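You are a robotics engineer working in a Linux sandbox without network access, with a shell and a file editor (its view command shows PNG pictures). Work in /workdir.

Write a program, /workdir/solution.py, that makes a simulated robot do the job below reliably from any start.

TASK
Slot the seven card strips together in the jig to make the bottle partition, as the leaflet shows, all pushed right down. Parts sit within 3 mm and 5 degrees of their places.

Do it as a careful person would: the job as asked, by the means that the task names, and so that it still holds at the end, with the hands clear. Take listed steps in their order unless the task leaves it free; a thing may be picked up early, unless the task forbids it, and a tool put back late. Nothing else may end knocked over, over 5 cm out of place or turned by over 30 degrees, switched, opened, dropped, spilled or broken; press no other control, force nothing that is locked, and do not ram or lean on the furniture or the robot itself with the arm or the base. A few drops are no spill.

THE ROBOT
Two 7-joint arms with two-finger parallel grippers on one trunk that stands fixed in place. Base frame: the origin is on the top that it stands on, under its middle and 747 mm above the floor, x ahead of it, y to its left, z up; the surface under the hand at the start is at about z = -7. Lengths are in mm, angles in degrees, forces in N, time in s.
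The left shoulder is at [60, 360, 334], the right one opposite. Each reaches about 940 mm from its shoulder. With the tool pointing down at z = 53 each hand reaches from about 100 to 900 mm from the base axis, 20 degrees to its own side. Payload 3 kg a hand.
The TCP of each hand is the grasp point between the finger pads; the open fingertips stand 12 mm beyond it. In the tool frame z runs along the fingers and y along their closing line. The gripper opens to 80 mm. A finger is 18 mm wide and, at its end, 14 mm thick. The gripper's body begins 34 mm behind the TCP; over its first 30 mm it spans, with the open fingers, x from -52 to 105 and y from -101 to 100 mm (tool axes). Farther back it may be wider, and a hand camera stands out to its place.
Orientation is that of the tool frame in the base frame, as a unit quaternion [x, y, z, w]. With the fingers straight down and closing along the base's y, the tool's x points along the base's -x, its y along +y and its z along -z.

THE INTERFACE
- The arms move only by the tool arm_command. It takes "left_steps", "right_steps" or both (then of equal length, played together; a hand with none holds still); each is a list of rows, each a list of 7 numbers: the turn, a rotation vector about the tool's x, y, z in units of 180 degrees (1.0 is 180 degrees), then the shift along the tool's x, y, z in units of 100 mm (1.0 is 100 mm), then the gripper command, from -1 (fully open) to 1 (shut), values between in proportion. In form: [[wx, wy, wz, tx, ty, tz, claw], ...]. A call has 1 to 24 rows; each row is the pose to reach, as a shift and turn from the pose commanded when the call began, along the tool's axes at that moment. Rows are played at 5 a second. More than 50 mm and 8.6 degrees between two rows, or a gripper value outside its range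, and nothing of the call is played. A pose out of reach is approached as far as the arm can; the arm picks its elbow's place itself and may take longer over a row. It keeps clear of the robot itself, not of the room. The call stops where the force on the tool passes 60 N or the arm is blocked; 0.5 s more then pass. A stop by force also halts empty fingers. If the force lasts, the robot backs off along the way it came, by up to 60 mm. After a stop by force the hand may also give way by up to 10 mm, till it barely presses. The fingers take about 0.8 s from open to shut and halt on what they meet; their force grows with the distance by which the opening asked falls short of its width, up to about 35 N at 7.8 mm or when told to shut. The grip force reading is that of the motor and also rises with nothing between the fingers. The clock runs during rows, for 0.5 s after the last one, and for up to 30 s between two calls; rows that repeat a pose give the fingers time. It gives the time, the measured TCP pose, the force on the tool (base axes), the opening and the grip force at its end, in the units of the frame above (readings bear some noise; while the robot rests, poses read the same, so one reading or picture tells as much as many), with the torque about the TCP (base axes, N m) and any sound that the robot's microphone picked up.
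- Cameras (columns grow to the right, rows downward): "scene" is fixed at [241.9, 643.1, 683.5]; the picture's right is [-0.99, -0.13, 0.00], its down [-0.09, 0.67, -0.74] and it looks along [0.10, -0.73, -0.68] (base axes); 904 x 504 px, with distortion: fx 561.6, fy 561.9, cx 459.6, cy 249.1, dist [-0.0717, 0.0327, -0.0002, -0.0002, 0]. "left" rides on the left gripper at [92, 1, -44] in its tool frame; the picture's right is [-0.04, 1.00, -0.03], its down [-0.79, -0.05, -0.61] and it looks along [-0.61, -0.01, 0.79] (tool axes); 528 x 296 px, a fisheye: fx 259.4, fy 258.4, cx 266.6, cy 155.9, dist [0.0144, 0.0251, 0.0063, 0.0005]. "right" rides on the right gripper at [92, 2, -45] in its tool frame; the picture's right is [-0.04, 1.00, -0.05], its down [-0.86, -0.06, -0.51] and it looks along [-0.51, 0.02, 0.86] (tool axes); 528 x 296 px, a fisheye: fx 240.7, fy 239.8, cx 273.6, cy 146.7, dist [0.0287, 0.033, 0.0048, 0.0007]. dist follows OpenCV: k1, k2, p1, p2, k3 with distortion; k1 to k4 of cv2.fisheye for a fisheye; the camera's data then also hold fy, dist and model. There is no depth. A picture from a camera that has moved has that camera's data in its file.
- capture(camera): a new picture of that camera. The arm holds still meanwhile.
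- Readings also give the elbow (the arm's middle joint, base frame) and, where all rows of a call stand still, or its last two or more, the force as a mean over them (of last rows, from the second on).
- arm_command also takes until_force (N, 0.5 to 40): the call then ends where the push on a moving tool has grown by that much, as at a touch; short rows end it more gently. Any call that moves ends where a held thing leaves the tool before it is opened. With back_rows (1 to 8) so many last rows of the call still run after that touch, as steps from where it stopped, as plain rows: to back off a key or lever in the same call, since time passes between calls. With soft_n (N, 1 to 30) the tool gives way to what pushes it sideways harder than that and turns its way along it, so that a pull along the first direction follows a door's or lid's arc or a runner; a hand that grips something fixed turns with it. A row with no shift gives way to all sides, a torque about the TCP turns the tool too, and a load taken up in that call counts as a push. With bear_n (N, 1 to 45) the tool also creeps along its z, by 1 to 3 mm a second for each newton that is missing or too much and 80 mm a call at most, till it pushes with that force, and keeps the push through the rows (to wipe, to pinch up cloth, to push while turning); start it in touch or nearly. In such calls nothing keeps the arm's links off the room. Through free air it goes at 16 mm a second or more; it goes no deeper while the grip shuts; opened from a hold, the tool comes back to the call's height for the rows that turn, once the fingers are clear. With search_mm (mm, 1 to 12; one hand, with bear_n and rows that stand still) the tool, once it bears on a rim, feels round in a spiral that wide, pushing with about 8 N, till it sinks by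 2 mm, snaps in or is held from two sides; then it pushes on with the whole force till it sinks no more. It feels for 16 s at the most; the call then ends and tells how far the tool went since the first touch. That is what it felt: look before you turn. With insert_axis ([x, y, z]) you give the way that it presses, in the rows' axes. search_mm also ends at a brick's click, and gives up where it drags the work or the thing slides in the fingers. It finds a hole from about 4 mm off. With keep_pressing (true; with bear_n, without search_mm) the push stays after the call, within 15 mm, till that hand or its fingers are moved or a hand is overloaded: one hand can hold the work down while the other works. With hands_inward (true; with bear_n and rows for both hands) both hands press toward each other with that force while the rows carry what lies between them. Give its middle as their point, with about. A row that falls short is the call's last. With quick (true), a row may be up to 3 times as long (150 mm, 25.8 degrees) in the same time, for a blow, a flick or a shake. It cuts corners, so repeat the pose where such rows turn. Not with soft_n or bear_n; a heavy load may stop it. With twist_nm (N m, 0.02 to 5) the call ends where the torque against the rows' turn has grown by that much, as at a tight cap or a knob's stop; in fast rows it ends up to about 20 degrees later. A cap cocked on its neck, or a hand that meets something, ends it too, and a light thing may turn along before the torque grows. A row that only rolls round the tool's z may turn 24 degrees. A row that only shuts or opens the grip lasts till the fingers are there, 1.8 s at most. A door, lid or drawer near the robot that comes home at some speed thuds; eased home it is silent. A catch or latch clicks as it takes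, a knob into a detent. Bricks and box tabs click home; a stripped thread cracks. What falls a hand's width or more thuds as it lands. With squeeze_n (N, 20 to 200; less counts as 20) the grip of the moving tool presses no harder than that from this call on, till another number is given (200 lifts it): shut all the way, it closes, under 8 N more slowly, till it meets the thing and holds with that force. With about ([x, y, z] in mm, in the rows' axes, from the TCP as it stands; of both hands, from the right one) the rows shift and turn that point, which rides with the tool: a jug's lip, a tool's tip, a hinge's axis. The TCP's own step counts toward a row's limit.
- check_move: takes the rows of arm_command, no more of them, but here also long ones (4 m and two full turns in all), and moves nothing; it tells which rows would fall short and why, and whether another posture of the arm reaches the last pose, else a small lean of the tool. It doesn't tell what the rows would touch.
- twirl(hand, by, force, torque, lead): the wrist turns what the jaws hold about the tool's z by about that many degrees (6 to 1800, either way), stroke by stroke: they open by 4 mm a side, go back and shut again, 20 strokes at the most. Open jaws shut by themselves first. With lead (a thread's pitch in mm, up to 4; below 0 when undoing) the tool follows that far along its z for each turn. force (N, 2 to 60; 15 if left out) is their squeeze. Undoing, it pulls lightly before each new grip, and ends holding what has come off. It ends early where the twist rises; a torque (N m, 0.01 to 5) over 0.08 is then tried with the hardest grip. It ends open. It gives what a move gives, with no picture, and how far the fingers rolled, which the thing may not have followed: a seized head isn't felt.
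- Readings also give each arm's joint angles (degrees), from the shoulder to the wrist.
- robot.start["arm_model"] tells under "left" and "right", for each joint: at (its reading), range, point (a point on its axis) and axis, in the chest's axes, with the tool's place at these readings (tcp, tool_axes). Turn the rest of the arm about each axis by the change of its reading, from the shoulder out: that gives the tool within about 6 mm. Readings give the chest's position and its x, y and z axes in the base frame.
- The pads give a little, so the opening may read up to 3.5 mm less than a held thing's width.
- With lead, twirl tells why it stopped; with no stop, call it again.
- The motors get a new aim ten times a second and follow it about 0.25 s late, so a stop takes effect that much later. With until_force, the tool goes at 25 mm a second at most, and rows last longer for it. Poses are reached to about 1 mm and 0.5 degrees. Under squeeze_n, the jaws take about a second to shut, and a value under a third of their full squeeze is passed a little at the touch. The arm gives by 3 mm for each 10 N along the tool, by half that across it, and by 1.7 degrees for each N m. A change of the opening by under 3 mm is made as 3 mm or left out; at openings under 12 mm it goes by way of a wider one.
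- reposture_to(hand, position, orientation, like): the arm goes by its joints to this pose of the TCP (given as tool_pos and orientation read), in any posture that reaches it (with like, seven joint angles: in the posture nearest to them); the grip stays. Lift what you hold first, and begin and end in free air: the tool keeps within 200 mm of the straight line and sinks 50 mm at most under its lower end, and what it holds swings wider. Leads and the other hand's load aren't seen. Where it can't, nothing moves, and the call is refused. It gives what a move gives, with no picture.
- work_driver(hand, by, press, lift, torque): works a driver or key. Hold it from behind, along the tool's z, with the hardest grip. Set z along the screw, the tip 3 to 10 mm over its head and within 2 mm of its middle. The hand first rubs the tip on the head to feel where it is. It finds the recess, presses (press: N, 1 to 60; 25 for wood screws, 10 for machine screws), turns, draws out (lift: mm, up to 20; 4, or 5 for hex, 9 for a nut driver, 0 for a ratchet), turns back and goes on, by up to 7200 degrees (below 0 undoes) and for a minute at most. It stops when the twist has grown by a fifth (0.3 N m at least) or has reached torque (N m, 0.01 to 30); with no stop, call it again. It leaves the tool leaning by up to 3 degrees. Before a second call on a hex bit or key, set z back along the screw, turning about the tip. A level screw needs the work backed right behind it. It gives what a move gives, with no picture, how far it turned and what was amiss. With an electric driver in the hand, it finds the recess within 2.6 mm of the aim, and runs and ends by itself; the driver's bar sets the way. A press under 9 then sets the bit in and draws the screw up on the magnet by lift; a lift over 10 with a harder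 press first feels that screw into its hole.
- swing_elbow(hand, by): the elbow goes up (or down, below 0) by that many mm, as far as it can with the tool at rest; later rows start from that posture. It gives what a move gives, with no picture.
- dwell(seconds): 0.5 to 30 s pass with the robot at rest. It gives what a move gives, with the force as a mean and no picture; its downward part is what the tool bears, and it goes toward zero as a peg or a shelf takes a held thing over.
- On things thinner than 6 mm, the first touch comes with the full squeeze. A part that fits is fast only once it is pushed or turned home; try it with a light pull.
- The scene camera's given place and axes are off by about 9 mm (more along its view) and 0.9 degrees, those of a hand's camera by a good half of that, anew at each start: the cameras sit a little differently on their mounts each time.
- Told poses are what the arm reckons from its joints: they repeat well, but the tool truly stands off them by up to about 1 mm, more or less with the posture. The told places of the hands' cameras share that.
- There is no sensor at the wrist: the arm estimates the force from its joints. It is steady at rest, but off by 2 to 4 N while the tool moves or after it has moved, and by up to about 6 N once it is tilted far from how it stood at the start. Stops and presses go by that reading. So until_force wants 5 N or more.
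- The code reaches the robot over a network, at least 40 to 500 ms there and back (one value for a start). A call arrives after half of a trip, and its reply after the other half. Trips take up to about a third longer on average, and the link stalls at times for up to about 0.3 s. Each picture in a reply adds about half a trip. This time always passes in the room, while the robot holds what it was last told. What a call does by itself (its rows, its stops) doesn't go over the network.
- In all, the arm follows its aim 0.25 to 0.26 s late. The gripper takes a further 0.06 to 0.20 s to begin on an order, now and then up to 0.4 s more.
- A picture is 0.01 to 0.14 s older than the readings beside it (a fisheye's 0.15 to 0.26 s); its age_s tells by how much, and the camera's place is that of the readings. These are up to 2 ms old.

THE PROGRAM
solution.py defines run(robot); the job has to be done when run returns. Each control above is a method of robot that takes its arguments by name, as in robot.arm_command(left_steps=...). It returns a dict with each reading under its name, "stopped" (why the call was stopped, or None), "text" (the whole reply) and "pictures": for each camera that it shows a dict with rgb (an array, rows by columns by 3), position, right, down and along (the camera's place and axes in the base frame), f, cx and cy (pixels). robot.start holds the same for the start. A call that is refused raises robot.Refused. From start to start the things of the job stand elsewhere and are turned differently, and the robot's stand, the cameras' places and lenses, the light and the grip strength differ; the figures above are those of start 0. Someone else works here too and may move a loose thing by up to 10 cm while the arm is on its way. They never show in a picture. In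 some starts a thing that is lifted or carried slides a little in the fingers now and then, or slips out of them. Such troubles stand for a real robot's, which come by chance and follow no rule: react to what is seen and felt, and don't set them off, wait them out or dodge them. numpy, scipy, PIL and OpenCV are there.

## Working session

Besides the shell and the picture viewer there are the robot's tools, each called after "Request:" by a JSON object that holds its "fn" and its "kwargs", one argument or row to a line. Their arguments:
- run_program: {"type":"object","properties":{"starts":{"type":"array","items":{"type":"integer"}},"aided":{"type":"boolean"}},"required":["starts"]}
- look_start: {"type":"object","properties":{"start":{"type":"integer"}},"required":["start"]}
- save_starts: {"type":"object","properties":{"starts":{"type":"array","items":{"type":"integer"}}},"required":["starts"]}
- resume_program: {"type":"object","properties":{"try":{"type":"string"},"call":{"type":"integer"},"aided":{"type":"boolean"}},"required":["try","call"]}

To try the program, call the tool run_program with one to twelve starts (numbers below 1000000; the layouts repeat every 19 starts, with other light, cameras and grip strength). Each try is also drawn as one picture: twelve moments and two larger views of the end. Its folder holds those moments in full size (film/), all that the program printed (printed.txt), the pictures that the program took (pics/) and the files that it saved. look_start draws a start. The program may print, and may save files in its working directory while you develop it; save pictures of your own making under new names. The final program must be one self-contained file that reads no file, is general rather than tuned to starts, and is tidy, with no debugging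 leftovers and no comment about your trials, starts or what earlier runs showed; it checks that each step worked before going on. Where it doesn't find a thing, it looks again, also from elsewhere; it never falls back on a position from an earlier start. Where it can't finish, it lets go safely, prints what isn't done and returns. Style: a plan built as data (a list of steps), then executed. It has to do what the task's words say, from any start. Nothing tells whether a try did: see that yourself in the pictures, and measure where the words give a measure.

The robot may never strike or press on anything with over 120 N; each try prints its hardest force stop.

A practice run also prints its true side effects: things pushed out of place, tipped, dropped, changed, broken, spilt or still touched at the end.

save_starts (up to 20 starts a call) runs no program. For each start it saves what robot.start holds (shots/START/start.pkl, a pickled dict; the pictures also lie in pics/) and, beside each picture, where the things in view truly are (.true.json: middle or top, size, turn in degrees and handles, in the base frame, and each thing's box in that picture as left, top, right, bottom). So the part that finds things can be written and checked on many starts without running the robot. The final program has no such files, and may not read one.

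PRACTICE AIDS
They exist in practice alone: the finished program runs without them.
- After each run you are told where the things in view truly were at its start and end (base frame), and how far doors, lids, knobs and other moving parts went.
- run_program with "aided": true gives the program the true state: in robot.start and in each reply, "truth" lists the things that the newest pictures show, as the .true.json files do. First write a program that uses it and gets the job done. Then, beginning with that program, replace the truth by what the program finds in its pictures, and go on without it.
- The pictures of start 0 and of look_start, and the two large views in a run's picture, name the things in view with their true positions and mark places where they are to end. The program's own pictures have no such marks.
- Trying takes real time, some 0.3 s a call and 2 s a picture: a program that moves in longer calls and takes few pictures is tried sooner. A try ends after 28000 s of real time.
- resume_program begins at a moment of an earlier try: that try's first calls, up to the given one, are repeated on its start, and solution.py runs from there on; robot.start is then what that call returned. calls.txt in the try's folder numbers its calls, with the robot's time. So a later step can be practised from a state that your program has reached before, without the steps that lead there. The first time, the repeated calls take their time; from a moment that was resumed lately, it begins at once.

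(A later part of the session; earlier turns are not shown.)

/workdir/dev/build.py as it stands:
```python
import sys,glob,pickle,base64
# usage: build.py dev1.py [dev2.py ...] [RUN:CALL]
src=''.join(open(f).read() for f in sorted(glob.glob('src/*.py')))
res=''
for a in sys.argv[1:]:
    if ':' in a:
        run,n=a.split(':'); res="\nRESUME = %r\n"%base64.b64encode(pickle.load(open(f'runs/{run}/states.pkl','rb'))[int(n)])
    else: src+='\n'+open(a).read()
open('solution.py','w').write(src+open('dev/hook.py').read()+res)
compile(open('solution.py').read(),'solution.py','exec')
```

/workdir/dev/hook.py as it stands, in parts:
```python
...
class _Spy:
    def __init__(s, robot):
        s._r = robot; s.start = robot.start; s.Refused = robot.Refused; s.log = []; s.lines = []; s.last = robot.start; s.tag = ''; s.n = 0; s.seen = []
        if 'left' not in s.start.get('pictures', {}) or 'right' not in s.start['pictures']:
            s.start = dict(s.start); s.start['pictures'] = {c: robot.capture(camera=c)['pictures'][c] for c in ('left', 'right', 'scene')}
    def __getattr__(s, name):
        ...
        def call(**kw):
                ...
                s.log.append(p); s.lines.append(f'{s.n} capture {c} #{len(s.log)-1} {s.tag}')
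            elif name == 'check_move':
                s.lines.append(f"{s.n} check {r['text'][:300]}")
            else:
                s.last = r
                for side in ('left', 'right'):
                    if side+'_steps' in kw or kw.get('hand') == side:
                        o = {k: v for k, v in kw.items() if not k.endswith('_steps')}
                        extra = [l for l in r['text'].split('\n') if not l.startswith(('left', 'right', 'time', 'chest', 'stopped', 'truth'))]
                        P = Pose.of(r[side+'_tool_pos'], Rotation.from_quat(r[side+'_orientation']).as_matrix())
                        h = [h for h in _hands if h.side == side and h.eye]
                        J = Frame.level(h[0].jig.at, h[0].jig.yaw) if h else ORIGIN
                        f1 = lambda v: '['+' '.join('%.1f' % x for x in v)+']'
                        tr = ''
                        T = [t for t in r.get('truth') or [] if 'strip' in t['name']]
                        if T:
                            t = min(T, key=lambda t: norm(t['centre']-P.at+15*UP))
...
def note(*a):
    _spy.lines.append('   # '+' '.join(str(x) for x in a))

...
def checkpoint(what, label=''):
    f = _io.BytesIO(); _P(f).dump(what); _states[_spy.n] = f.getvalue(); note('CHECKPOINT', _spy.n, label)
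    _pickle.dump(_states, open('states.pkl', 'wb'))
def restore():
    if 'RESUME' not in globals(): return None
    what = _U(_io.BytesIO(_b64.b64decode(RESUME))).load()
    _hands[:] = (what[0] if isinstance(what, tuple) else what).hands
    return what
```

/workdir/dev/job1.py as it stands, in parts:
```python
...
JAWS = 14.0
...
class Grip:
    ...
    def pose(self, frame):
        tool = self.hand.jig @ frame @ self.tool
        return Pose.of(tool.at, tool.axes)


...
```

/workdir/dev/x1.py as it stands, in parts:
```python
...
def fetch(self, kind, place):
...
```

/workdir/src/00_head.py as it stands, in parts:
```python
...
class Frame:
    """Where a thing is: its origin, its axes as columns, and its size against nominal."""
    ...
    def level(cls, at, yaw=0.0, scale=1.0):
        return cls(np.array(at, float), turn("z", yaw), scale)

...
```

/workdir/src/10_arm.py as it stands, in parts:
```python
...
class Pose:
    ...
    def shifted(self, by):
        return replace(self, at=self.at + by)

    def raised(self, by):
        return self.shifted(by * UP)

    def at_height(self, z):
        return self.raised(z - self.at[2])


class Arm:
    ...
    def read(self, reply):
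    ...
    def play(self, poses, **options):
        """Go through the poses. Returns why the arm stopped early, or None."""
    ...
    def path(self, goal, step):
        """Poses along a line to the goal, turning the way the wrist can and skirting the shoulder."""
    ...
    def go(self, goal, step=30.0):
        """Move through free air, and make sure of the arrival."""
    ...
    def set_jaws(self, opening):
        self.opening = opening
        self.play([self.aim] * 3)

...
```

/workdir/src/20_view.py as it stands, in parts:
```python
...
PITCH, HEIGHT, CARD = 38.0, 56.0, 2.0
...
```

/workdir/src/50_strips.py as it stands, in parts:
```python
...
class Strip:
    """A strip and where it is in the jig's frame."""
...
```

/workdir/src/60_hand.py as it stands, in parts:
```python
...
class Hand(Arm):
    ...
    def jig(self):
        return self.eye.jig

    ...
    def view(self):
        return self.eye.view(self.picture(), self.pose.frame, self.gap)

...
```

```bash
cd /workdir && grep -n CHECK runs/015_start18/trace.txt; grep -n "until=6" runs/015_start18/trace.txt | cut -c1-130; sed -n 1,3p runs/015_start18/calls.txt; sed -n 92,98p runs/015_start18/calls.txt | cut -c1-150; tail -8 runs/015_start1/trace.txt | cut -c1-220
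cat > dev/x2.py <<'EOF'

def run(robot):
    job, g, home = restore(); h = g.hand; A = h.jig.axes
    home = home.shifted(A @ [-.2, .65, 0])
    def height(): return h.pose.at[2]-home.at[2]
    def s_firm(line): h.play(h.path(line.raised(4), 4), until_force=20)
    def s_fast(line): h.play([line.raised(14), line.raised(8), line.raised(8)])
    def s_wig(line):
        rows = []
        for k, z in enumerate(np.arange(25, 8, -.4)):
            a = k*2*np.pi/8
            rows.append(line.raised(z).shifted(A @ [1.5*np.sin(a*.75), 1.5*np.sin(a), 0]))
        h.play(rows+[line.raised(6)], until_force=14)
    def s_search(line):
        h.play(h.path(line.raised(4), 4), until_force=6)
        if height() > 10:
            r = robot.arm_command(**{h.side+'_steps': [[0]*6+[1]]*3}, bear_n=8, search_mm=3); h.read(r); h.aim = h.pose
            note(r['text'][:300].replace('\n', ' | '))
    for name, S in [('firm', s_firm), ('fast', s_fast), ('wig', s_wig), ('search', s_search)]:
        for dx, dy in [(0, -1.3), (1.3, 0), (-1.3, 1.3), (2, -2)]:
            line = home.shifted(A @ [dx, dy, 0]); note(name, dx, dy)
            h.go(line.raised(40)); h.go(line.raised(28), 5)
            S(line)
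            print(name, (dx, dy), ((h.pose.at-home.at) @ A).round(1), (h.force @ A).round(1), h.gap)
            for k in range(3):
                if height() < 11: break
                h.go(home.raised(32), 6); s_wig(home)
            h.play(h.path(home.raised(-6), 4), until_force=15)
            if height() > 3: print('stuck'); return
            h.set_jaws(14); h.go(home.raised(1)); h.set_jaws(0); h.go(home.raised(36), 6)
EOF
python3 dev/build.py dev/job1.py dev/x1.py dev/x2.py 015_start18:$(grep "CHECK.*over" runs/015_start18/trace.txt | awk '{print $3}')
```

```text
82:   # CHECKPOINT 78 surveyed
101:   # CHECKPOINT 95 over
104:98 t149 arm l [0.1 0.1 48.5] h-90.2 p0.1 b-0.1 F[1.6 0.2 1.7] T[0.9 -0.7 0.6] g1.9 in[0.5 0.1 -16.4] t0 until=6  
108:102 t156 arm l [0.5 0.5 58.6] h-89.8 p-0.0 b-0.2 F[-0.1 1.0 0.3] T[0.4 -0.6 -1.5] g1.9 in[-0.3 0.4 -16.5] t0 until=6 STOP  the
112:106 t162 arm l [0.9 -0.7 63.1] h-90.2 p-0.3 b0.2 F[1.2 2.1 0.8] T[-4.0 -1.1 0.0] g1.9 in[0.5 0.5 -16.0] t0 until=6 STOP  the f
116:110 t168 arm l [0.0 0.7 47.7] h-89.9 p-0.2 b0.3 F[1.9 -0.3 0.4] T[-0.6 1.1 -0.7] g1.9 in[0.1 -0.1 -16.6] t0 until=6  
120:114 t175 arm l [0.4 -0.7 63.5] h-90.1 p0.1 b-0.1 F[0.9 1.6 1.5] T[-0.1 -1.8 -2.0] g1.9 in[0.7 0.1 -16.4] t0 until=6 STOP  the 
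124:118 t181 arm l [0.1 1.1 48.1] h-90.1 p-0.2 b0.1 F[-0.1 -1.2 1.3] T[0.9 -1.7 -0.8] g1.9 in[0.5 -0.1 -16.0] t0 until=6  
128:122 t188 arm l [0.3 -1.9 64.8] h-90.1 p-0.2 b0.1 F[0.8 2.8 2.0] T[-0.5 -0.7 -1.4] g1.9 in[0.4 0.3 -15.7] t0 until=6 STOP  the 
132:126 t194 arm l [0.2 1.2 49.1] h-89.8 p0.0 b0.0 F[1.1 -2.0 3.9] T[-2.1 -0.9 -2.2] g1.9 in[0.5 0.7 -16.0] t0 until=6  
136:130 t201 arm l [0.5 -1.5 64.2] h-90.1 p0.0 b0.0 F[2.0 -0.1 0.2] T[-1.5 -0.7 0.5] g1.9 in[0.9 0.1 -16.1] t1 until=6 STOP  the f
140:134 t207 arm l [1.0 -0.2 62.7] h-90.1 p0.0 b0.0 F[1.1 0.8 -0.4] T[-1.6 -1.2 0.6] g1.9 in[1.0 0.4 -16.6] t1 until=6 STOP  the f
144:138 t213 arm l [-0.2 0.1 62.6] h-90.1 p0.0 b0.0 F[1.4 0.1 -1.2] T[-0.2 0.5 -1.6] g1.9 in[0.5 0.4 -16.5] t1 until=6 STOP  the f
148:142 t219 arm l [1.5 -0.2 62.1] h-90.1 p-0.0 b-0.2 F[0.8 0.2 0.6] T[0.1 -1.9 -0.8] g1.9 in[0.9 -0.1 -16.0] t1 until=6 STOP  the
152:146 t225 arm l [0.0 0.4 61.0] h-89.8 p-0.3 b0.0 F[1.7 0.9 -0.5] T[-0.1 -0.0 -0.9] g1.9 in[0.8 0.2 -15.9] t2 until=6 STOP  the 
156:150 t231 arm l [1.9 -0.1 61.5] h-89.8 p0.1 b-0.1 F[-0.7 2.2 0.0] T[1.2 -3.2 -0.7] g1.9 in[0.8 0.5 -16.4] t2 until=6 STOP  the 
160:154 t237 arm l [-1.2 -0.3 61.7] h-90.4 p-0.3 b0.0 F[1.1 1.8 -0.5] T[-0.9 -1.2 0.7] g1.9 in[0.3 0.4 -15.6] t2 until=6 STOP  the
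164:158 t243 arm l [2.0 -0.1 61.6] h-89.7 p-0.2 b-0.1 F[1.1 -1.4 0.3] T[3.0 -0.5 0.4] g1.9 in[0.8 0.4 -16.5] t2 until=6 STOP  the 
168:162 t249 arm l [-1.5 -0.1 61.6] h-90.2 p-0.1 b-0.1 F[2.3 3.2 1.0] T[-1.8 -0.9 -1.8] g1.9 in[0.5 0.7 -15.5] t2 until=6 STOP  th
1 1.6 s arm_command
2 4.4 s arm_command
3 5.5 s arm_command
92 137.2 s arm_command
93 139.3 s arm_command
94 142.8 s arm_command
95 144.2 s arm_command
96 145.3 s arm_command
97 146.9 s arm_command
98 149.0 s arm_command
87 t108 arm r [26.6 262.8 133.2] h0.2 p23.6 b0.1 F[-2.6 -1.5 -1.0] T[3.0 -1.9 -0.2] g13.7   
88 capture right #25 strip
89 t110 arm r [-0.8 169.1 105.9] h-0.4 p-0.1 b-0.0 F[-1.3 -0.6 0.6] T[1.1 -1.6 1.2] g13.7   
90 t111 arm r [-0.4 168.8 66.6] h-0.2 p0.1 b-0.3 F[-1.1 -2.2 1.2] T[2.6 -1.6 1.1] g13.7   
91 t113 arm r [0.1 168.6 37.7] h-0.4 p0.1 b-0.3 F[-2.1 -0.7 0.2] T[0.8 -1.3 1.0] g13.7 until=10  
92 t114 arm r [0.2 168.6 37.9] h-0.4 p0.1 b-0.3 F[-2.0 -0.8 0.5] T[0.7 -1.1 1.0] g1.8 in[0.1 -0.4 -16.0] t0   
93 t116 arm r [-0.1 168.1 56.3] h0.2 p-0.3 b-0.2 F[-3.7 -0.5 -1.0] T[0.1 -4.1 -0.6] g1.8 in[0.3 0.1 -15.4] t0   
94 t117 arm r [0.2 168.6 104.0] h0.1 p-0.3 b-0.2 F[0.2 -1.9 -1.2] T[1.1 0.9 0.3] g0.0 NEWl[-0.7 169.3 21.9] y0 t3  STOP  the held thing left the tool; the comma 
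```

Request:
{"fn": "resume_program", "kwargs": {
  "try": "015_start18",
  "call": 95,
  "aided": true
}}

```text
start 18: the program ran to its end; ended at 227 s after 47 calls; force stops 0; side effects: part long is still touched; picture: runs/016_start18/film.png
truly, at the start (base frame, mm): long strip middle [210.0, -219.0, 24.0], turned -13.0 degrees; long strip middle [237.0, -129.0, 24.0], turned 167.0 degrees; long strip middle [230.0, -160.0, 24.0], turned -13.0 degrees; short strip middle [317.0, 220.0, 24.0], turned 167.0 degrees; short strip middle [310.0, 189.0, 24.0], turned -13.0 degrees; short strip middle [223.0, -191.0, 24.0], turned -13.0 degrees; short strip middle [324.0, 251.0, 24.0], turned -13.0 degrees; spine cloth roll middle [585.0, 287.0, 3.0], turned -122.0 degrees; green swatch middle [429.0, 339.0, 9.0], turned -103.0 degrees; blue swatch middle [423.0, 416.0, 9.0], turned -104.0 degrees; leaflet middle [502.0, -9.0, 118.0], turned -95.0 degrees; leaflet middle [673.0, 528.0, 118.0], turned -103.0 degrees; orange swatch middle [467.0, 499.0, 9.0], turned -120.0 degrees; cut board pile middle [454.0, -371.0, 47.0], turned 29.0 degrees; spine cloth roll middle [318.0, -323.0, 3.0], turned -150.0 degrees; purple swatch middle [269.0, 375.0, 9.0], turned -103.0 degrees
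truly, at the end (base frame, mm): long strip middle [210.0, -219.0, 24.0], turned -13.0 degrees; long strip middle [237.0, -129.0, 24.0], turned 167.0 degrees; long strip middle [273.0, 26.0, 38.0], turned -103.0 degrees; short strip middle [317.0, 220.0, 24.0], turned 167.0 degrees; short strip middle [310.0, 189.0, 24.0], turned -13.0 degrees; short strip middle [223.0, -191.0, 24.0], turned -13.0 degrees; short strip middle [324.0, 251.0, 24.0], turned -13.0 degrees; leaflet middle [502.0, -9.0, 118.0], turned -95.0 degrees; purple swatch middle [269.0, 375.0, 9.0], turned -103.0 degrees; green swatch middle [429.0, 339.0, 9.0], turned -103.0 degrees; spine cloth roll middle [318.0, -323.0, 3.0], turned -150.0 degrees; cut board pile middle [454.0, -371.0, 47.0], turned 29.0 degrees; blue swatch middle [423.0, 416.0, 9.0], turned -104.0 degrees; cream swatch middle [255.0, 468.0, 9.0], turned -127.0 degrees
firm (0, -1.3) [ 0.4 -0.9 19.1] [0.6 1.8 2.9] 1.9
firm (1.3, 0) [1.1 0.3 3.9] [-2.1  0.6  0.9] 1.9
firm (-1.3, 1.3) [-0.2  0.6  5.1] [ 3.2 -2.8  3.3] 1.9
firm (2, -2) [ 2.7 -1.3 20. ] [1.7 0.5 2.1] 1.9
fast (0, -1.3) [ 0.1  2.4 10.3] [-2.1 12.6 12.5] 1.9
stuck
real 92 cpu 0
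```

```bash
cd /workdir && cut -c1-150 runs/016_start18/trace.txt
```

```text
   # firm 0 -1.3
1 t146 arm l [0.2 -0.6 82.0] h-89.7 p0.1 b-0.1 F[0.6 -0.4 -1.0] T[0.2 -0.1 0.3] g1.9 in[-0.2 -0.0 -15.9] t0 NEWl[-6.2 -251.1 23.1] y0 t5 NEWl[0.1 -157
2 t148 arm l [-0.1 -0.5 70.4] h-90.4 p0.1 b-0.1 F[1.7 -0.3 -0.6] T[0.2 -0.2 0.4] g1.9 in[-0.1 0.3 -16.3] t0   
3 t150 arm l [0.2 -0.2 61.2] h-90.2 p-0.7 b0.0 F[0.6 1.8 2.9] T[-2.0 1.7 0.7] g1.9 in[1.2 0.2 -16.1] t3 until=20 STOP  the force on the tool changed b
4 t151 arm l [-0.5 0.0 74.0] h-89.9 p0.7 b-0.0 F[0.0 0.3 -1.3] T[-1.0 -2.5 -0.5] g1.9 in[0.5 0.7 -15.9] t1   
5 t156 arm l [-0.9 1.9 60.2] h-90.1 p0.5 b0.1 F[2.1 0.9 1.9] T[2.4 -0.3 -1.5] g1.9 in[0.4 0.6 -16.1] t1 until=14  
6 t161 arm l [-0.3 1.0 52.4] h-89.8 p0.4 b0.3 F[3.4 4.9 2.2] T[0.3 -2.8 -1.3] g1.9 in[0.4 0.3 -16.3] t1 until=14  
7 t163 arm l [-0.1 1.0 48.0] h-90.0 p0.4 b0.0 F[2.3 3.7 1.0] T[-1.1 -0.1 -1.4] g1.9 in[0.5 0.1 -15.9] t1 until=14  
8 t164 arm l [0.4 0.2 43.0] h-89.8 p0.7 b0.1 F[0.8 1.9 1.0] T[-0.1 0.2 0.6] g1.9 in[0.7 -0.2 -15.9] t0 until=15 STOP  the force on the tool changed by
9 t166 arm l [-1.0 0.2 43.1] h-89.8 p0.2 b0.1 F[0.5 1.7 -0.5] T[-1.1 0.0 0.0] g13.9 NEWl[0.2 -0.4 27.1] y89 t0   
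10 t167 arm l [-1.0 0.2 43.1] h-89.9 p-0.3 b-0.4 F[0.7 1.6 -0.3] T[-0.4 0.2 -0.2] g13.9   
11 t169 arm l [0.1 0.4 42.9] h-89.9 p-0.4 b-0.3 F[0.5 1.9 0.5] T[-1.6 -0.8 -0.2] g1.9 in[0.8 0.1 -15.8] t0   
12 t171 arm l [-0.4 1.4 77.3] h-89.9 p-0.4 b-0.3 F[1.6 1.0 -0.2] T[-1.1 -2.0 -1.1] g1.9 in[0.8 0.4 -15.2] t0   
   # firm 1.3 0
13 t172 arm l [1.6 1.3 81.9] h-89.9 p-0.4 b-0.3 F[1.5 1.5 0.0] T[-2.6 -2.1 -0.6] g1.9 in[0.3 0.3 -15.8] t0   
14 t174 arm l [0.9 1.1 70.0] h-90.1 p-0.3 b0.2 F[1.9 0.2 -0.1] T[1.4 -0.7 0.0] g1.9 in[0.3 0.1 -15.9] t0   
15 t175 arm l [0.9 1.0 46.0] h-90.1 p0.2 b-0.1 F[-2.1 0.7 0.9] T[0.2 -0.3 -1.0] g1.9 in[0.2 0.0 -15.9] t1 until=20  
16 t177 arm l [0.7 0.8 42.5] h-90.1 p-0.1 b-0.1 F[-0.5 0.3 0.5] T[0.4 -1.2 -0.6] g1.9 in[0.1 0.2 -15.4] t0 until=15 STOP  the force on the tool change
17 t178 arm l [0.6 0.8 42.6] h-90.1 p0.0 b0.0 F[0.1 0.7 -0.2] T[-0.0 -2.6 -0.5] g13.9 NEWl[-0.0 0.5 27.1] y89 t3   
18 t180 arm l [0.6 0.8 42.6] h-90.1 p0.0 b0.0 F[0.1 0.7 -0.2] T[-0.0 -2.6 -0.6] g13.9   
19 t181 arm l [-0.2 0.9 42.9] h-90.1 p0.0 b0.0 F[1.0 0.0 -1.2] T[0.4 -1.9 -0.6] g1.9 in[0.4 0.2 -15.8] t0   
20 t183 arm l [-0.5 0.7 78.0] h-90.1 p0.0 b0.0 F[1.2 0.4 -0.2] T[-0.8 -1.3 -1.1] g1.9 in[0.1 0.4 -15.9] t0   
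   # firm -1.3 1.3
21 t184 arm l [-1.4 1.7 81.9] h-90.1 p-0.0 b-0.2 F[1.4 -0.2 0.5] T[0.5 -1.9 -1.3] g1.9 in[0.4 0.2 -15.8] t0   
22 t186 arm l [-1.6 1.6 70.7] h-90.1 p0.0 b0.0 F[1.3 0.6 1.4] T[-0.2 -0.4 -1.8] g1.9 in[0.3 0.4 -15.6] t0   
23 t188 arm l [-0.4 1.3 47.2] h-90.1 p-0.1 b0.2 F[3.2 -2.8 3.3] T[2.1 -1.8 -0.3] g1.9 in[0.7 0.4 -16.1] t1 until=20  
24 t190 arm l [-0.4 1.4 42.5] h-90.1 p0.0 b0.0 F[2.0 -0.2 1.4] T[1.4 -2.2 -0.3] g1.9 in[0.8 0.4 -15.4] t0 until=15 STOP  the force on the tool changed
25 t191 arm l [-0.7 1.4 42.3] h-90.1 p0.0 b0.0 F[0.6 -0.4 1.0] T[1.3 -1.6 -0.5] g13.9   
26 t192 arm l [-0.4 0.5 43.5] h-90.1 p0.0 b0.0 F[0.6 0.1 0.4] T[0.1 -1.1 -0.2] g13.9   
27 t194 arm l [-0.3 0.5 43.5] h-90.1 p0.0 b0.2 F[1.7 0.3 0.1] T[-0.2 -1.5 -0.1] g1.9 in[-0.1 0.3 -16.4] t0   
28 t196 arm l [-0.0 1.0 78.0] h-90.1 p0.0 b0.0 F[0.2 1.3 -0.4] T[-1.6 -1.5 -0.5] g1.9 in[-0.6 -0.2 -16.9] t0   
   # firm 2 -2
29 t197 arm l [1.8 -1.7 81.4] h-90.1 p0.0 b0.0 F[-0.0 1.1 -0.3] T[-2.6 -1.2 -1.1] g1.9 in[-0.7 0.5 -16.3] t0   
30 t199 arm l [2.1 -1.4 70.0] h-90.1 p0.0 b0.0 F[0.5 -0.6 1.2] T[0.0 -1.4 0.0] g1.9 in[-0.5 0.3 -16.9] t0   
31 t200 arm l [2.5 -0.6 62.1] h-89.8 p-0.6 b0.1 F[1.7 0.5 2.1] T[0.1 -0.7 0.2] g1.9 in[0.3 -0.1 -16.0] t1 until=20 STOP  the force on the tool changed
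32 t202 arm l [-0.1 0.3 74.1] h-89.8 p0.4 b-0.3 F[1.2 0.6 -0.5] T[-1.4 -0.9 -0.7] g1.9 in[-0.2 0.1 -16.0] t0   
33 t207 arm l [-1.6 0.6 60.5] h-90.2 p0.1 b-0.1 F[2.9 -1.5 1.8] T[-1.1 0.0 0.0] g1.9 in[-0.7 0.4 -16.4] t0 until=14  
34 t212 arm l [-0.3 -0.0 52.0] h-90.1 p0.2 b-0.1 F[3.7 -0.8 2.4] T[0.2 -1.9 -2.6] g1.9 in[-0.6 0.3 -16.9] t0 until=14  
35 t213 arm l [-0.5 0.4 49.4] h-90.1 p0.2 b-0.1 F[3.5 -4.1 2.9] T[0.8 -2.0 -2.8] g1.9 in[-0.1 0.5 -16.3] t0 until=14  
36 t215 arm l [-0.1 0.3 43.2] h-90.1 p0.1 b-0.2 F[1.8 0.1 0.5] T[-0.7 -0.6 -2.7] g1.9 in[-0.2 0.1 -16.1] t0 until=15 STOP  the force on the tool chang
37 t216 arm l [0.0 0.4 43.2] h-90.1 p0.1 b-0.2 F[2.2 -0.2 -0.2] T[-0.3 -0.6 -2.8] g13.9   
38 t218 arm l [-0.9 1.0 43.0] h-90.1 p0.1 b-0.2 F[2.2 -0.0 0.1] T[-0.0 0.2 -2.5] g13.9   
39 t219 arm l [-0.4 0.9 43.1] h-90.1 p0.2 b-0.1 F[4.0 -0.4 -0.3] T[-0.5 -1.3 -2.6] g1.9 in[0.3 0.4 -14.0] t1   
40 t221 arm l [-0.2 1.1 77.7] h-90.1 p0.1 b-0.2 F[2.5 0.3 -1.4] T[0.1 -0.8 -1.5] g1.9 in[0.6 0.1 -13.6] t0   
   # fast 0 -1.3
41 t222 arm l [-0.5 -0.5 81.9] h-90.1 p0.1 b-0.2 F[1.8 0.2 -1.5] T[0.4 -0.5 -1.7] g1.9 in[1.1 -0.0 -13.8] t0   
42 t224 arm l [-1.0 -0.6 70.3] h-90.1 p0.1 b-0.2 F[1.3 -0.0 0.2] T[-0.1 -0.6 -0.9] g1.9 in[1.0 0.4 -14.2] t0   
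43 t225 arm l [-0.1 3.1 52.4] h-90.1 p-1.1 b-0.0 F[-2.1 12.7 12.5] T[-7.5 1.8 -3.9] g1.9 in[2.5 0.1 -13.3] t6   
44 t227 arm l [0.3 4.0 49.9] h-90.1 p-1.1 b0.0 F[2.2 0.4 -1.2] T[-0.6 0.5 0.3] g1.9 in[2.3 0.4 -12.8] t7 until=15 STOP  the force on the tool changed 
```

```bash
cd /workdir && cat > dev/x2.py <<'EOF'

def run(robot):
    job, g, home = restore(); h = g.hand; A = h.jig.axes
    home = home.shifted(A @ [-.2, .55, 0])
    def height(): return h.pose.at[2]-home.at[2]
    def s_wig(line, amp=1.5):
        rows = []
        for k, z in enumerate(np.arange(25, 9.1, -.4)):
            a = k*2*np.pi/8
            rows.append(line.raised(z).shifted(A @ [amp*np.sin(a*.75), amp*np.sin(a), 0]))
        h.play(rows+[line.raised(6)], until_force=20)
    def s_fastwig(line, amp=2.5):
        rows = []
        for k, z in enumerate(np.arange(23, 11.1, -.3)):
            a = k*2*np.pi/4
            rows.append(line.raised(z).shifted(A @ [amp*np.sin(a*.8), amp*np.sin(a), 0]))
        h.play(rows+[line.raised(9)])
    def s_bear(line, amp=2):
        h.play(h.path(line.raised(22), 4))
        for _ in range(2):
            rows = [[0, 0, 0, amp*np.sin(k*np.pi/4)/100, amp*np.sin(k*np.pi/3)/100, 0, 1] for k in range(1, 25)]
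            r = robot.arm_command(**{h.side+'_steps': rows}, bear_n=5); h.read(r); h.aim = line.at_height(h.pose.at[2]-1.5)
            if height() < 10: break
    def s_search(line):
        h.play(h.path(line.raised(4), 4), until_force=6)
        if height() > 10:
            r = robot.arm_command(**{h.side+'_steps': [[0]*6+[1]]*3}, bear_n=8, search_mm=3); h.read(r); h.aim = h.pose
            note(r['text'][:300].replace('\n', ' | '))
    for name, S in [('wig', s_wig), ('fastwig', s_fastwig), ('bear', s_bear), ('search', s_search)]:
        for dx, dy in [(0, -1.3), (-1.3, 1.3), (2, -2)]:
            line = home.shifted(A @ [dx, dy, 0]); note(name, dx, dy)
            h.go(line.raised(40)); h.go(line.raised(28), 5)
            S(line)
            print(name, (dx, dy), ((h.pose.at-home.at) @ A).round(1), (h.force @ A).round(1), h.gap)
            for k in range(3):
                if height() < 11 and h.force[2] < 5: break
                h.go(home.raised(34), 6); s_wig(home)
            h.play(h.path(home.raised(-6), 4), until_force=15)
            if height() > 3: print('stuck'); return
            h.set_jaws(14); h.go(home.raised(1)); h.set_jaws(0); h.go(home.raised(36), 6)
EOF
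python3 dev/build.py dev/job1.py dev/x1.py dev/x2.py 015_start18:95
```

```text
(no output)
```

Request:
{"fn": "resume_program", "kwargs": {
  "try": "015_start18",
  "call": 95,
  "aided": true
}}

```text
start 18: the program ran to its end; ended at 406 s after 126 calls; force stops 1, the hardest at 60 N; side effects: part long is still touched; picture: runs/017_start18/film.png
truly, at the start (base frame, mm): long strip middle [210.0, -219.0, 24.0], turned -13.0 degrees; long strip middle [237.0, -129.0, 24.0], turned 167.0 degrees; long strip middle [230.0, -160.0, 24.0], turned -13.0 degrees; short strip middle [317.0, 220.0, 24.0], turned 167.0 degrees; short strip middle [310.0, 189.0, 24.0], turned -13.0 degrees; short strip middle [223.0, -191.0, 24.0], turned -13.0 degrees; short strip middle [324.0, 251.0, 24.0], turned -13.0 degrees; spine cloth roll middle [585.0, 287.0, 3.0], turned -122.0 degrees; green swatch middle [429.0, 339.0, 9.0], turned -103.0 degrees; blue swatch middle [423.0, 416.0, 9.0], turned -104.0 degrees; leaflet middle [502.0, -9.0, 118.0], turned -95.0 degrees; leaflet middle [673.0, 528.0, 118.0], turned -103.0 degrees; orange swatch middle [467.0, 499.0, 9.0], turned -120.0 degrees; cut board pile middle [454.0, -371.0, 47.0], turned 29.0 degrees; spine cloth roll middle [318.0, -323.0, 3.0], turned -150.0 degrees; purple swatch middle [269.0, 375.0, 9.0], turned -103.0 degrees
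truly, at the end (base frame, mm): long strip middle [210.0, -219.0, 24.0], turned -13.0 degrees; long strip middle [237.0, -129.0, 24.0], turned 167.0 degrees; long strip middle [272.0, 25.0, 62.0], turned -103.0 degrees; short strip middle [317.0, 220.0, 24.0], turned 167.0 degrees; short strip middle [310.0, 189.0, 24.0], turned -13.0 degrees; short strip middle [223.0, -191.0, 24.0], turned -13.0 degrees; short strip middle [324.0, 251.0, 24.0], turned -13.0 degrees; leaflet middle [502.0, -9.0, 118.0], turned -95.0 degrees; purple swatch middle [269.0, 375.0, 9.0], turned -103.0 degrees; green swatch middle [429.0, 339.0, 9.0], turned -103.0 degrees; spine cloth roll middle [318.0, -323.0, 3.0], turned -150.0 degrees; cut board pile middle [454.0, -371.0, 47.0], turned 29.0 degrees; blue swatch middle [423.0, 416.0, 9.0], turned -104.0 degrees; cream swatch middle [255.0, 468.0, 9.0], turned -127.0 degrees
wig (0, -1.3) [ 0.  -0.4  6.4] [-0.5  3.6  1.3] 1.9
wig (-1.3, 1.3) [-0.6  0.   7.8] [ 2.6 -2.7  5.1] 1.9
wig (2, -2) [ 1.2 -0.8  7.1] [-1.2  6.4  5. ] 1.9
fastwig (0, -1.3) [ 0.3 -1.   8.9] [1.6 3.7 1.7] 1.9
fastwig (-1.3, 1.3) [-0.6  0.7  9.9] [ 4.8 -2.4  0.8] 1.9
fastwig (2, -2) [ 1.1 -0.8  9.3] [-0.5  3.8  1. ] 1.9
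bear (0, -1.3) [ 0.4 -0.3  8.1] [0.4 6.4 3.1] 1.9
bear (-1.3, 1.3) [-0.6  0.6  8.5] [ 3.7 -2.2  2.1] 1.9
bear (2, -2) [ 1.1 -0.7  9.3] [0.6 4.4 0.9] 1.9
search (0, -1.3) [0.8 0.2 1.1] [1.4 0.4 0.1] 1.9
search (-1.3, 1.3) [-0.3  0.2  0.8] [ 1.2 -0.  -0.6] 1.9
search (2, -2) [ 0.7 -0.4  0.6] [-0.5  0.5 -0.4] 1.9
real 292 cpu 0
```

```bash
cd /workdir && grep -A6 "#" runs/017_start18/trace.txt | cut -c1-125 | grep -v " 8[12]\.[0-9]\] \| 70\.[0-9]\] \| 69\.[0-9]\] "; grep "search_\|searc=" runs/017_start18/trace.txt | cut -c100-500; grep "STOP" runs/017_start18/trace.txt | grep -v "until" | cut -c1-250
```

```text
   # wig 0 -1.3
3 t153 arm l [-1.2 -0.0 59.6] h-90.1 p0.0 b0.2 F[0.8 0.2 -0.3] T[-0.0 -2.7 0.6] g1.9 in[0.6 0.4 -16.5] t0 until=20  
4 t158 arm l [-0.2 0.1 52.7] h-89.8 p0.1 b0.2 F[2.2 7.4 2.8] T[1.7 -3.3 3.4] g1.9 in[0.5 0.4 -16.6] t1 until=20  
5 t159 arm l [-0.2 0.2 48.5] h-90.2 p0.0 b0.0 F[-0.5 3.6 1.3] T[1.1 -2.0 1.0] g1.9 in[0.6 0.4 -16.4] t0 until=20  
6 t160 arm l [0.7 -0.0 42.8] h-90.2 p0.0 b0.0 F[-2.5 3.4 5.6] T[-2.3 -1.0 -0.4] g1.9 in[0.2 0.5 -15.7] t0 until=15 STOP  the 
--
   # wig -1.3 1.3
13 t174 arm l [-2.2 0.7 61.2] h-90.5 p-0.4 b0.3 F[3.7 -4.8 4.8] T[-0.9 -2.7 -1.8] g1.9 in[-0.6 1.0 -15.1] t1 until=20  
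14 t179 arm l [-0.9 0.3 52.9] h-90.1 p-0.4 b0.3 F[4.4 1.0 3.2] T[-0.0 -1.1 -0.3] g1.9 in[-0.2 0.9 -15.8] t1 until=20  
15 t180 arm l [-0.8 0.6 49.9] h-90.1 p-0.5 b0.2 F[2.6 -2.7 5.1] T[0.2 -1.2 -1.1] g1.9 in[0.0 0.7 -14.8] t1 until=20  
16 t182 arm l [-0.6 1.1 76.0] h-90.1 p-0.3 b0.0 F[0.5 -0.2 -0.3] T[2.1 -1.9 -1.1] g1.9 in[0.6 0.5 -14.9] t1   
--
   # wig 2 -2
27 t208 arm l [0.6 -0.2 59.9] h-89.9 p-0.0 b-0.2 F[-0.4 3.4 2.5] T[-0.5 -2.9 0.5] g1.9 in[-0.0 0.6 -16.8] t0 until=20  ['stop
28 t213 arm l [0.5 -0.3 52.9] h-89.8 p0.1 b-0.1 F[1.2 10.6 6.2] T[-0.2 0.1 -2.9] g1.9 in[-0.1 0.7 -16.8] t1 until=20  ['stops
29 t214 arm l [1.1 -0.2 49.2] h-90.1 p-0.1 b-0.2 F[-1.2 6.4 5.0] T[1.2 -0.8 -2.5] g1.9 in[-0.0 0.1 -17.1] t1 until=20  ['stop
30 t216 arm l [0.3 1.0 76.2] h-89.8 p0.0 b0.0 F[2.2 0.7 -2.1] T[-2.9 -1.3 -1.5] g1.9 in[-0.5 -0.5 -16.1] t0   ['stops so far:
--
   # fastwig 0 -1.3
41 t242 arm l [-1.2 -0.5 60.3] h-90.0 p0.2 b-0.1 F[2.8 9.0 4.9] T[-0.2 -1.4 -0.5] g1.9 in[-0.9 0.2 -16.2] t0   ['stops so far
42 t246 arm l [-0.7 -0.5 54.1] h-90.1 p0.2 b-0.0 F[4.9 10.1 2.7] T[-0.7 -1.7 -1.1] g1.9 in[-0.1 0.9 -17.0] t1   ['stops so fa
43 t247 arm l [0.1 -0.4 51.0] h-90.1 p-0.0 b-0.3 F[1.6 3.7 1.7] T[-0.5 0.3 -0.8] g1.9 in[-0.0 0.1 -16.9] t0   ['stops so far:
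44 t249 arm l [0.0 -0.7 43.6] h-90.1 p-0.0 b-0.3 F[1.3 0.7 0.3] T[-2.2 -0.2 -0.8] g1.9 in[-0.2 0.2 -16.5] t0 until=15 STOP  t
--
   # fastwig -1.3 1.3
51 t263 arm l [-2.6 0.2 60.9] h-90.0 p0.1 b0.2 F[5.1 1.7 2.8] T[2.4 -1.5 -0.8] g1.9 in[0.1 0.6 -16.8] t1   ['stops so far: 1,
52 t268 arm l [-1.4 0.6 54.5] h-90.1 p-0.1 b0.3 F[8.0 3.0 0.6] T[1.0 -3.8 -2.7] g1.9 in[0.2 0.4 -16.4] t2   ['stops so far: 1
53 t268 arm l [-0.7 1.3 52.0] h-90.1 p-0.2 b0.1 F[4.8 -2.4 0.8] T[-0.4 -1.8 -1.1] g1.9 in[0.8 0.7 -15.9] t1   ['stops so far:
54 t270 arm l [-0.3 1.3 42.8] h-90.1 p-0.1 b-0.1 F[2.5 0.5 0.3] T[-0.4 -0.8 -1.7] g1.9 in[0.8 0.3 -15.7] t0 until=15 STOP  th
--
   # fastwig 2 -2
61 t284 arm l [0.1 -0.6 60.4] h-89.5 p0.3 b0.1 F[2.0 11.9 3.7] T[0.5 -2.5 -0.5] g1.9 in[-0.4 1.0 -16.3] t0   ['stops so far: 
62 t289 arm l [0.1 -0.6 54.4] h-89.7 p0.3 b-0.0 F[2.8 12.6 3.4] T[1.1 -0.8 -0.3] g1.9 in[-0.2 0.1 -16.3] t0   ['stops so far:
63 t290 arm l [1.0 -0.2 51.4] h-90.1 p-0.3 b-0.2 F[-0.5 3.8 1.0] T[0.2 0.0 -0.8] g1.9 in[-0.0 0.2 -16.3] t1   ['stops so far:
64 t292 arm l [0.7 -0.7 43.4] h-90.1 p0.2 b-0.1 F[-1.7 1.3 0.2] T[-0.4 -2.2 -0.5] g1.9 in[-0.5 0.5 -16.3] t0 until=15 STOP  t
--
   # bear 0 -1.3
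71 t302 arm l [-0.1 -0.7 63.9] h-90.1 p0.0 b0.0 F[1.4 0.8 -0.5] T[-1.9 -0.0 1.3] g1.9 in[0.7 0.5 -15.8] t0   ['stops so far: 
72 t307 arm l [0.2 0.3 50.2] h-89.9 p-0.2 b0.0 F[0.4 6.4 3.1] T[-1.8 -1.0 2.1] g1.9 in[0.7 -0.0 -15.1] t0 bear_=5  ['stops so
73 t309 arm l [0.2 0.3 42.4] h-90.1 p-0.2 b0.0 F[0.7 1.3 1.9] T[-2.7 -1.7 1.4] g1.9 in[0.7 -0.0 -15.3] t0 until=15 STOP  the 
74 t311 arm l [0.2 0.3 42.4] h-90.1 p0.0 b0.0 F[0.7 0.9 1.4] T[-2.3 -1.7 1.3] g13.9   ['stops so far: 1, the hardest at 60 N'
--
   # bear -1.3 1.3
80 t319 arm l [-1.4 2.1 64.2] h-90.1 p0.0 b0.0 F[1.2 0.8 2.1] T[-0.5 -0.6 -0.4] g1.9 in[0.8 0.2 -16.1] t0   ['stops so far: 1
81 t325 arm l [-0.8 1.2 58.5] h-89.9 p0.2 b0.1 F[1.3 -2.0 5.0] T[0.3 -2.4 -0.2] g1.9 in[0.6 0.8 -16.4] t1 bear_=5  ['stops so
82 t330 arm l [-0.8 1.2 50.6] h-90.1 p0.0 b0.2 F[3.7 -2.2 2.1] T[-0.3 -2.7 -2.0] g1.9 in[0.6 0.8 -16.5] t1 bear_=5  ['stops s
83 t332 arm l [0.1 1.4 43.5] h-90.1 p0.1 b-0.1 F[0.9 -0.9 0.4] T[0.0 -1.5 -1.8] g1.9 in[0.8 -0.1 -16.4] t0 until=15 STOP  the
--
   # bear 2 -2
90 t342 arm l [1.6 -1.5 63.9] h-90.1 p0.1 b-0.1 F[1.8 1.2 -0.9] T[-1.7 0.5 0.3] g1.9 in[-0.4 -0.2 -16.8] t0   ['stops so far:
91 t348 arm l [1.0 -0.2 51.4] h-90.1 p-0.2 b0.0 F[0.6 4.5 0.9] T[-0.9 0.8 -0.8] g1.9 in[0.1 0.2 -16.3] t0 bear_=5  ['stops so
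92 t350 arm l [0.2 -0.5 43.2] h-89.8 p-0.1 b0.1 F[0.6 -0.3 0.0] T[-1.0 -0.1 -1.5] g1.9 in[-0.3 1.0 -16.1] t0 until=15 STOP  t
93 t352 arm l [0.2 -0.5 43.2] h-89.8 p-0.1 b0.1 F[1.1 0.1 -0.2] T[-1.3 -0.1 -1.0] g13.9   ['stops so far: 1, the hardest at 6
--
   # search 0 -1.3
99 t361 arm l [0.3 -0.2 62.0] h-89.7 p0.1 b-0.1 F[-0.2 3.6 0.8] T[-0.2 -3.9 0.5] g1.9 in[0.2 -0.2 -15.9] t0 until=6 STOP  the
100 t365 arm l [0.6 0.8 43.2] h-89.9 p0.3 b-0.7 F[1.4 0.4 0.1] T[0.7 -0.3 -1.1] g1.9 in[0.0 0.3 -16.1] t1 bear_=8 searc=3 STO
   # time: 364.9 | left_tool_pos: [272.7, 25.1, 44.1] | left_orientation: [0.781, 0.624, -0.002, -0.006] | left_wrist_force: 
101 t366 arm l [0.3 0.5 43.2] h-90.0 p0.1 b-0.2 F[1.0 0.3 0.2] T[0.5 -0.8 -0.6] g1.9 in[-0.0 -0.3 -16.1] t0 until=15 STOP  th
102 t368 arm l [0.5 0.7 43.2] h-90.0 p0.1 b-0.2 F[1.5 0.7 -0.2] T[-0.6 -0.1 -0.4] g13.9   ['stops so far: 1, the hardest at 6
103 t369 arm l [-0.6 0.7 43.1] h-90.0 p0.1 b-0.2 F[1.6 1.1 0.1] T[-0.9 -0.3 -0.9] g13.9   ['stops so far: 1, the hardest at 6
104 t370 arm l [-0.3 1.0 43.0] h-90.1 p-0.3 b-0.1 F[3.3 1.6 -0.1] T[-1.3 0.5 -1.1] g1.9 in[0.4 0.3 -15.9] t0   ['stops so far
105 t373 arm l [0.1 0.9 77.8] h-90.0 p-0.3 b-0.2 F[2.0 1.6 -1.3] T[-0.7 1.6 -0.8] g1.9 in[0.3 -0.1 -15.7] t0   ['stops so far
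   # search -1.3 1.3
108 t377 arm l [-1.7 1.3 62.0] h-90.1 p0.2 b-0.1 F[2.4 0.8 0.9] T[-0.9 2.3 0.8] g1.9 in[-0.0 0.5 -15.9] t1 until=6 STOP  the 
109 t382 arm l [-0.5 0.8 42.9] h-90.1 p-0.4 b1.0 F[1.2 -0.0 -0.6] T[-1.0 0.1 0.3] g1.9 in[0.2 0.5 -15.8] t1 bear_=8 searc=3 S
   # time: 381.7 | left_tool_pos: [271.6, 25.3, 43.8] | left_orientation: [0.783, 0.623, 0.003, 0.009] | left_wrist_force: [1
110 t383 arm l [0.1 0.6 42.8] h-90.2 p-0.4 b0.5 F[1.4 0.2 -0.8] T[0.5 0.7 0.7] g1.9 in[0.0 -0.1 -15.7] t1 until=15 STOP  the 
111 t385 arm l [0.0 0.4 42.9] h-90.2 p-0.4 b0.5 F[1.7 0.4 -1.1] T[0.0 0.7 0.6] g13.9   ['stops so far: 1, the hardest at 60 N
112 t386 arm l [-0.6 0.2 42.8] h-89.7 p-0.0 b-0.2 F[0.9 0.6 -1.5] T[0.0 -0.6 0.4] g13.9   ['stops so far: 1, the hardest at 6
113 t387 arm l [-0.1 0.4 42.9] h-90.0 p-0.0 b-0.2 F[4.1 0.6 -1.1] T[-0.4 -1.5 -2.1] g1.9 in[-0.1 0.1 -15.8] t0   ['stops so f
114 t389 arm l [-0.5 0.8 78.2] h-89.8 p0.2 b-0.1 F[0.5 1.5 -0.2] T[-2.5 -2.4 -1.0] g1.9 in[0.2 0.5 -16.1] t0   ['stops so far
   # search 2 -2
117 t394 arm l [2.4 -1.6 64.3] h-90.0 p-0.2 b-0.1 F[0.4 2.0 0.7] T[-2.1 -2.9 -1.3] g1.9 in[0.4 0.2 -16.2] t0 until=6 STOP  th
118 t398 arm l [0.6 0.2 42.7] h-90.1 p0.2 b-0.4 F[-0.5 0.5 -0.4] T[0.5 -1.9 -1.2] g1.9 in[0.4 0.6 -15.6] t0 bear_=8 searc=3 S
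   # time: 398.1 | left_tool_pos: [272.5, 24.5, 43.6] | left_orientation: [0.782, 0.623, -0.001, -0.004] | left_wrist_force: 
119 t400 arm l [0.7 0.1 42.6] h-90.1 p0.2 b-0.4 F[-0.5 0.5 -1.6] T[1.1 -2.0 -2.0] g1.9 in[0.3 0.5 -15.5] t1 until=15 STOP  th
120 t401 arm l [0.6 -0.0 42.7] h-90.1 p0.3 b-0.5 F[-0.1 0.2 -1.7] T[1.2 -2.1 -1.5] g13.9   ['stops so far: 1, the hardest at 
121 t402 arm l [0.4 0.2 43.7] h-90.1 p-0.2 b0.0 F[0.4 0.4 -1.6] T[0.5 -0.8 -1.5] g13.9   ['stops so far: 1, the hardest at 60
122 t404 arm l [0.5 0.3 43.6] h-90.1 p-0.2 b0.0 F[0.4 0.4 -1.7] T[0.6 -0.8 -1.5] g1.9 in[0.5 0.6 -16.5] t0   ['stops so far: 
123 t406 arm l [-0.3 0.9 77.6] h-90.1 p-0.2 b0.0 F[1.4 1.0 -0.4] T[0.3 -0.0 -0.3] g1.9 in[0.3 0.3 -16.5] t0   ['stops so far:
.1] t1 bear_=8 searc=3 STOP  it sank and bears again, or is held fro ['the left tool went since the first touch: [0.0, 0.6, -18.3]', 'stops so far: 1, the hardest at 60 N']
15.8] t1 bear_=8 searc=3 STOP  it sank and bears again, or is held fro ['the left tool went since the first touch: [0.3, -0.1, -15.7]', 'stops so far: 1, the hardest at 60 N']
15.6] t0 bear_=8 searc=3 STOP  it sank and bears again, or is held fro ['the left tool went since the first touch: [-1.4, 1.4, -19.9]', 'stops so far: 1, the hardest at 60 N']
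100 t365 arm l [0.6 0.8 43.2] h-89.9 p0.3 b-0.7 F[1.4 0.4 0.1] T[0.7 -0.3 -1.1] g1.9 in[0.0 0.3 -16.1] t1 bear_=8 searc=3 STOP  it sank and bears again, or is held fro ['the left tool went since the first touch: [0.0, 0.6, -18.3]', 'stops so far: 1, 
109 t382 arm l [-0.5 0.8 42.9] h-90.1 p-0.4 b1.0 F[1.2 -0.0 -0.6] T[-1.0 0.1 0.3] g1.9 in[0.2 0.5 -15.8] t1 bear_=8 searc=3 STOP  it sank and bears again, or is held fro ['the left tool went since the first touch: [0.3, -0.1, -15.7]', 'stops so far: 
118 t398 arm l [0.6 0.2 42.7] h-90.1 p0.2 b-0.4 F[-0.5 0.5 -0.4] T[0.5 -1.9 -1.2] g1.9 in[0.4 0.6 -15.6] t0 bear_=8 searc=3 STOP  it sank and bears again, or is held fro ['the left tool went since the first touch: [-1.4, 1.4, -19.9]', 'stops so far: 
```

```bash
cd /workdir && sed -n 18,28p runs/017_start18/trace.txt | cut -c1-250
python3 - <<'EOF'
s=open('/workdir/dev/hook.py').read()
s=s.replace("""'stopped', 'truth'))]""","""'stopped', 'truth')) and l not in s.said]; s.said.update(extra)""").replace("s.seen = []","s.seen = []; s.said = set()")
open('/workdir/dev/hook.py','w').write(s)
EOF
cat > dev/x3.py <<'EOF'

def sway(h, line, top, bottom, amp=1.5, step=.4, **o):
    rows = []
    for k, z in enumerate(np.arange(top, bottom, -step)):
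        a = k*2*np.pi/8
        rows.append(line.raised(z).shifted(h.jig.axes @ [amp*np.sin(a*.75), amp*np.sin(a), 0]))
    return h.play(rows+[line.raised(bottom)], **o)

def run(robot):
    job = restore()
    for x in (PITCH, 0, -PITCH):
        place = Frame.level([x, 0, HEIGHT/2], 90)
        g, home = fetch(job, 'long', place); h = g.hand
        h.go(home.raised(30), 15); sway(h, home, 24, 12); h.play(h.path(home.raised(-2), 3))
        print((h.pose.at-home.at).round(1), h.force)
        h.play([h.aim.at_height(h.pose.at[2])]); h.set_jaws(JAWS); h.go(home.raised(60), 15); job.seated.append(Strip('long', place))
    checkpoint(job, 'longs')
    g, home = fetch(job, 'short', Frame.level([0, 19, HEIGHT/2])); h = g.hand
    h.go(home.raised(68)); checkpoint((job, g, home), 'over'); h.view()
EOF
python3 dev/build.py dev/job1.py dev/x1.py dev/x3.py 015_start18:78
```

```text
16 t182 arm l [-0.6 1.1 76.0] h-90.1 p-0.3 b0.0 F[0.5 -0.2 -0.3] T[2.1 -1.9 -1.1] g1.9 in[0.6 0.5 -14.9] t1   
17 t187 arm l [-1.7 0.9 60.6] h-90.1 p-0.3 b0.0 F[1.6 -2.2 1.7] T[-0.3 -1.6 -2.2] g1.9 in[-0.4 0.5 -15.5] t1 until=20  
18 t192 arm l [-0.4 0.0 51.8] h-90.1 p-0.3 b-0.1 F[3.1 4.4 3.1] T[0.1 -1.7 0.0] g1.9 in[0.5 0.6 -14.7] t1 until=20  
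19 t192 arm l [-0.5 0.9 47.8] h-90.1 p-0.3 b-0.1 F[2.3 0.2 0.5] T[0.2 -0.8 0.4] g1.9 in[0.3 0.5 -14.7] t1 until=20  
20 t194 arm l [0.4 0.6 41.7] h-90.0 p-0.3 b-0.1 F[2.4 0.8 0.1] T[-3.3 -0.2 -1.1] g1.9 in[-0.1 0.6 -14.6] t0 until=15 STOP  the force on the tool passed its limit  ['stops so far: 1, the hardest at 60 N']
21 t196 arm l [0.4 0.5 41.6] h-90.1 p-0.2 b-0.1 F[2.1 1.9 1.0] T[-2.4 0.3 -0.3] g13.9   ['stops so far: 1, the hardest at 60 N']
22 t197 arm l [0.4 0.2 43.3] h-90.1 p0.2 b-0.1 F[1.8 1.7 -0.3] T[-2.1 0.5 -0.6] g13.9   ['stops so far: 1, the hardest at 60 N']
23 t198 arm l [0.4 0.2 43.2] h-90.1 p0.2 b-0.1 F[1.8 1.6 -0.3] T[-2.1 0.5 -0.6] g1.9 in[-0.5 0.6 -16.1] t0   ['stops so far: 1, the hardest at 60 N']
24 t200 arm l [-0.4 0.5 78.0] h-90.0 p0.3 b-0.0 F[2.2 0.4 -1.4] T[-1.6 1.0 0.8] g1.9 in[-0.1 0.4 -16.9] t0   ['stops so far: 1, the hardest at 60 N']
   # wig 2 -2
25 t202 arm l [1.6 -1.6 81.9] h-90.1 p0.3 b-0.0 F[2.0 0.6 -0.3] T[-0.9 0.3 -1.1] g1.9 in[-0.7 0.8 -16.8] t0   ['stops so far: 1, the hardest at 60 N']
```

Request:
{"fn": "resume_program", "kwargs": {
  "try": "015_start18",
  "call": 78,
  "aided": true
}}

```text
start 18: the program ran to its end; ended at 270 s after 85 calls; force stops 0; side effects: part short is still touched; picture: runs/018_start18/film.png
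truly, at the start (base frame, mm): long strip middle [210.0, -219.0, 24.0], turned -13.0 degrees; long strip middle [237.0, -129.0, 24.0], turned 167.0 degrees; long strip middle [230.0, -160.0, 24.0], turned -13.0 degrees; short strip middle [317.0, 220.0, 24.0], turned 167.0 degrees; short strip middle [310.0, 189.0, 24.0], turned -13.0 degrees; short strip middle [223.0, -191.0, 24.0], turned -13.0 degrees; short strip middle [324.0, 251.0, 24.0], turned -13.0 degrees; spine cloth roll middle [585.0, 287.0, 3.0], turned -122.0 degrees; green swatch middle [429.0, 339.0, 9.0], turned -103.0 degrees; blue swatch middle [423.0, 416.0, 9.0], turned -104.0 degrees; leaflet middle [502.0, -9.0, 118.0], turned -95.0 degrees; leaflet middle [673.0, 528.0, 118.0], turned -103.0 degrees; orange swatch middle [467.0, 499.0, 9.0], turned -120.0 degrees; cut board pile middle [454.0, -371.0, 47.0], turned 29.0 degrees; spine cloth roll middle [318.0, -323.0, 3.0], turned -150.0 degrees; purple swatch middle [269.0, 375.0, 9.0], turned -103.0 degrees
truly, at the end (base frame, mm): long strip middle [237.0, 32.0, 28.0], turned -103.0 degrees; long strip middle [272.0, 25.0, 28.0], turned 77.0 degrees; long strip middle [307.0, 17.0, 28.0], turned -103.0 degrees; short strip middle [317.0, 220.0, 24.0], turned 167.0 degrees; short strip middle [276.0, 42.0, 95.0], turned -13.0 degrees; short strip middle [223.0, -191.0, 24.0], turned -13.0 degrees; short strip middle [324.0, 251.0, 24.0], turned -13.0 degrees; leaflet middle [502.0, -9.0, 118.0], turned -95.0 degrees; green swatch middle [429.0, 339.0, 9.0], turned -103.0 degrees; red swatch middle [336.0, 521.0, 9.0], turned -105.0 degrees; purple swatch middle [269.0, 375.0, 9.0], turned -103.0 degrees; orange swatch middle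 [467.0, 499.0, 9.0], turned -120.0 degrees; spine cloth roll middle [318.0, -323.0, 3.0], turned -150.0 degrees; blue swatch middle [423.0, 416.0, 9.0], turned -104.0 degrees; cream swatch middle [255.0, 468.0, 9.0], turned -127.0 degrees; spine cloth roll middle [585.0, 287.0, 3.0], turned -122.0 degrees
[0.2 0.  1. ] [0.6 2.8 9.3]
[ 0.3 -0.1  0.6] [1.7 3.  9.4]
[-0.1  0.2  0.4] [ 0.5  1.4 10. ]
real 135 cpu 1
```

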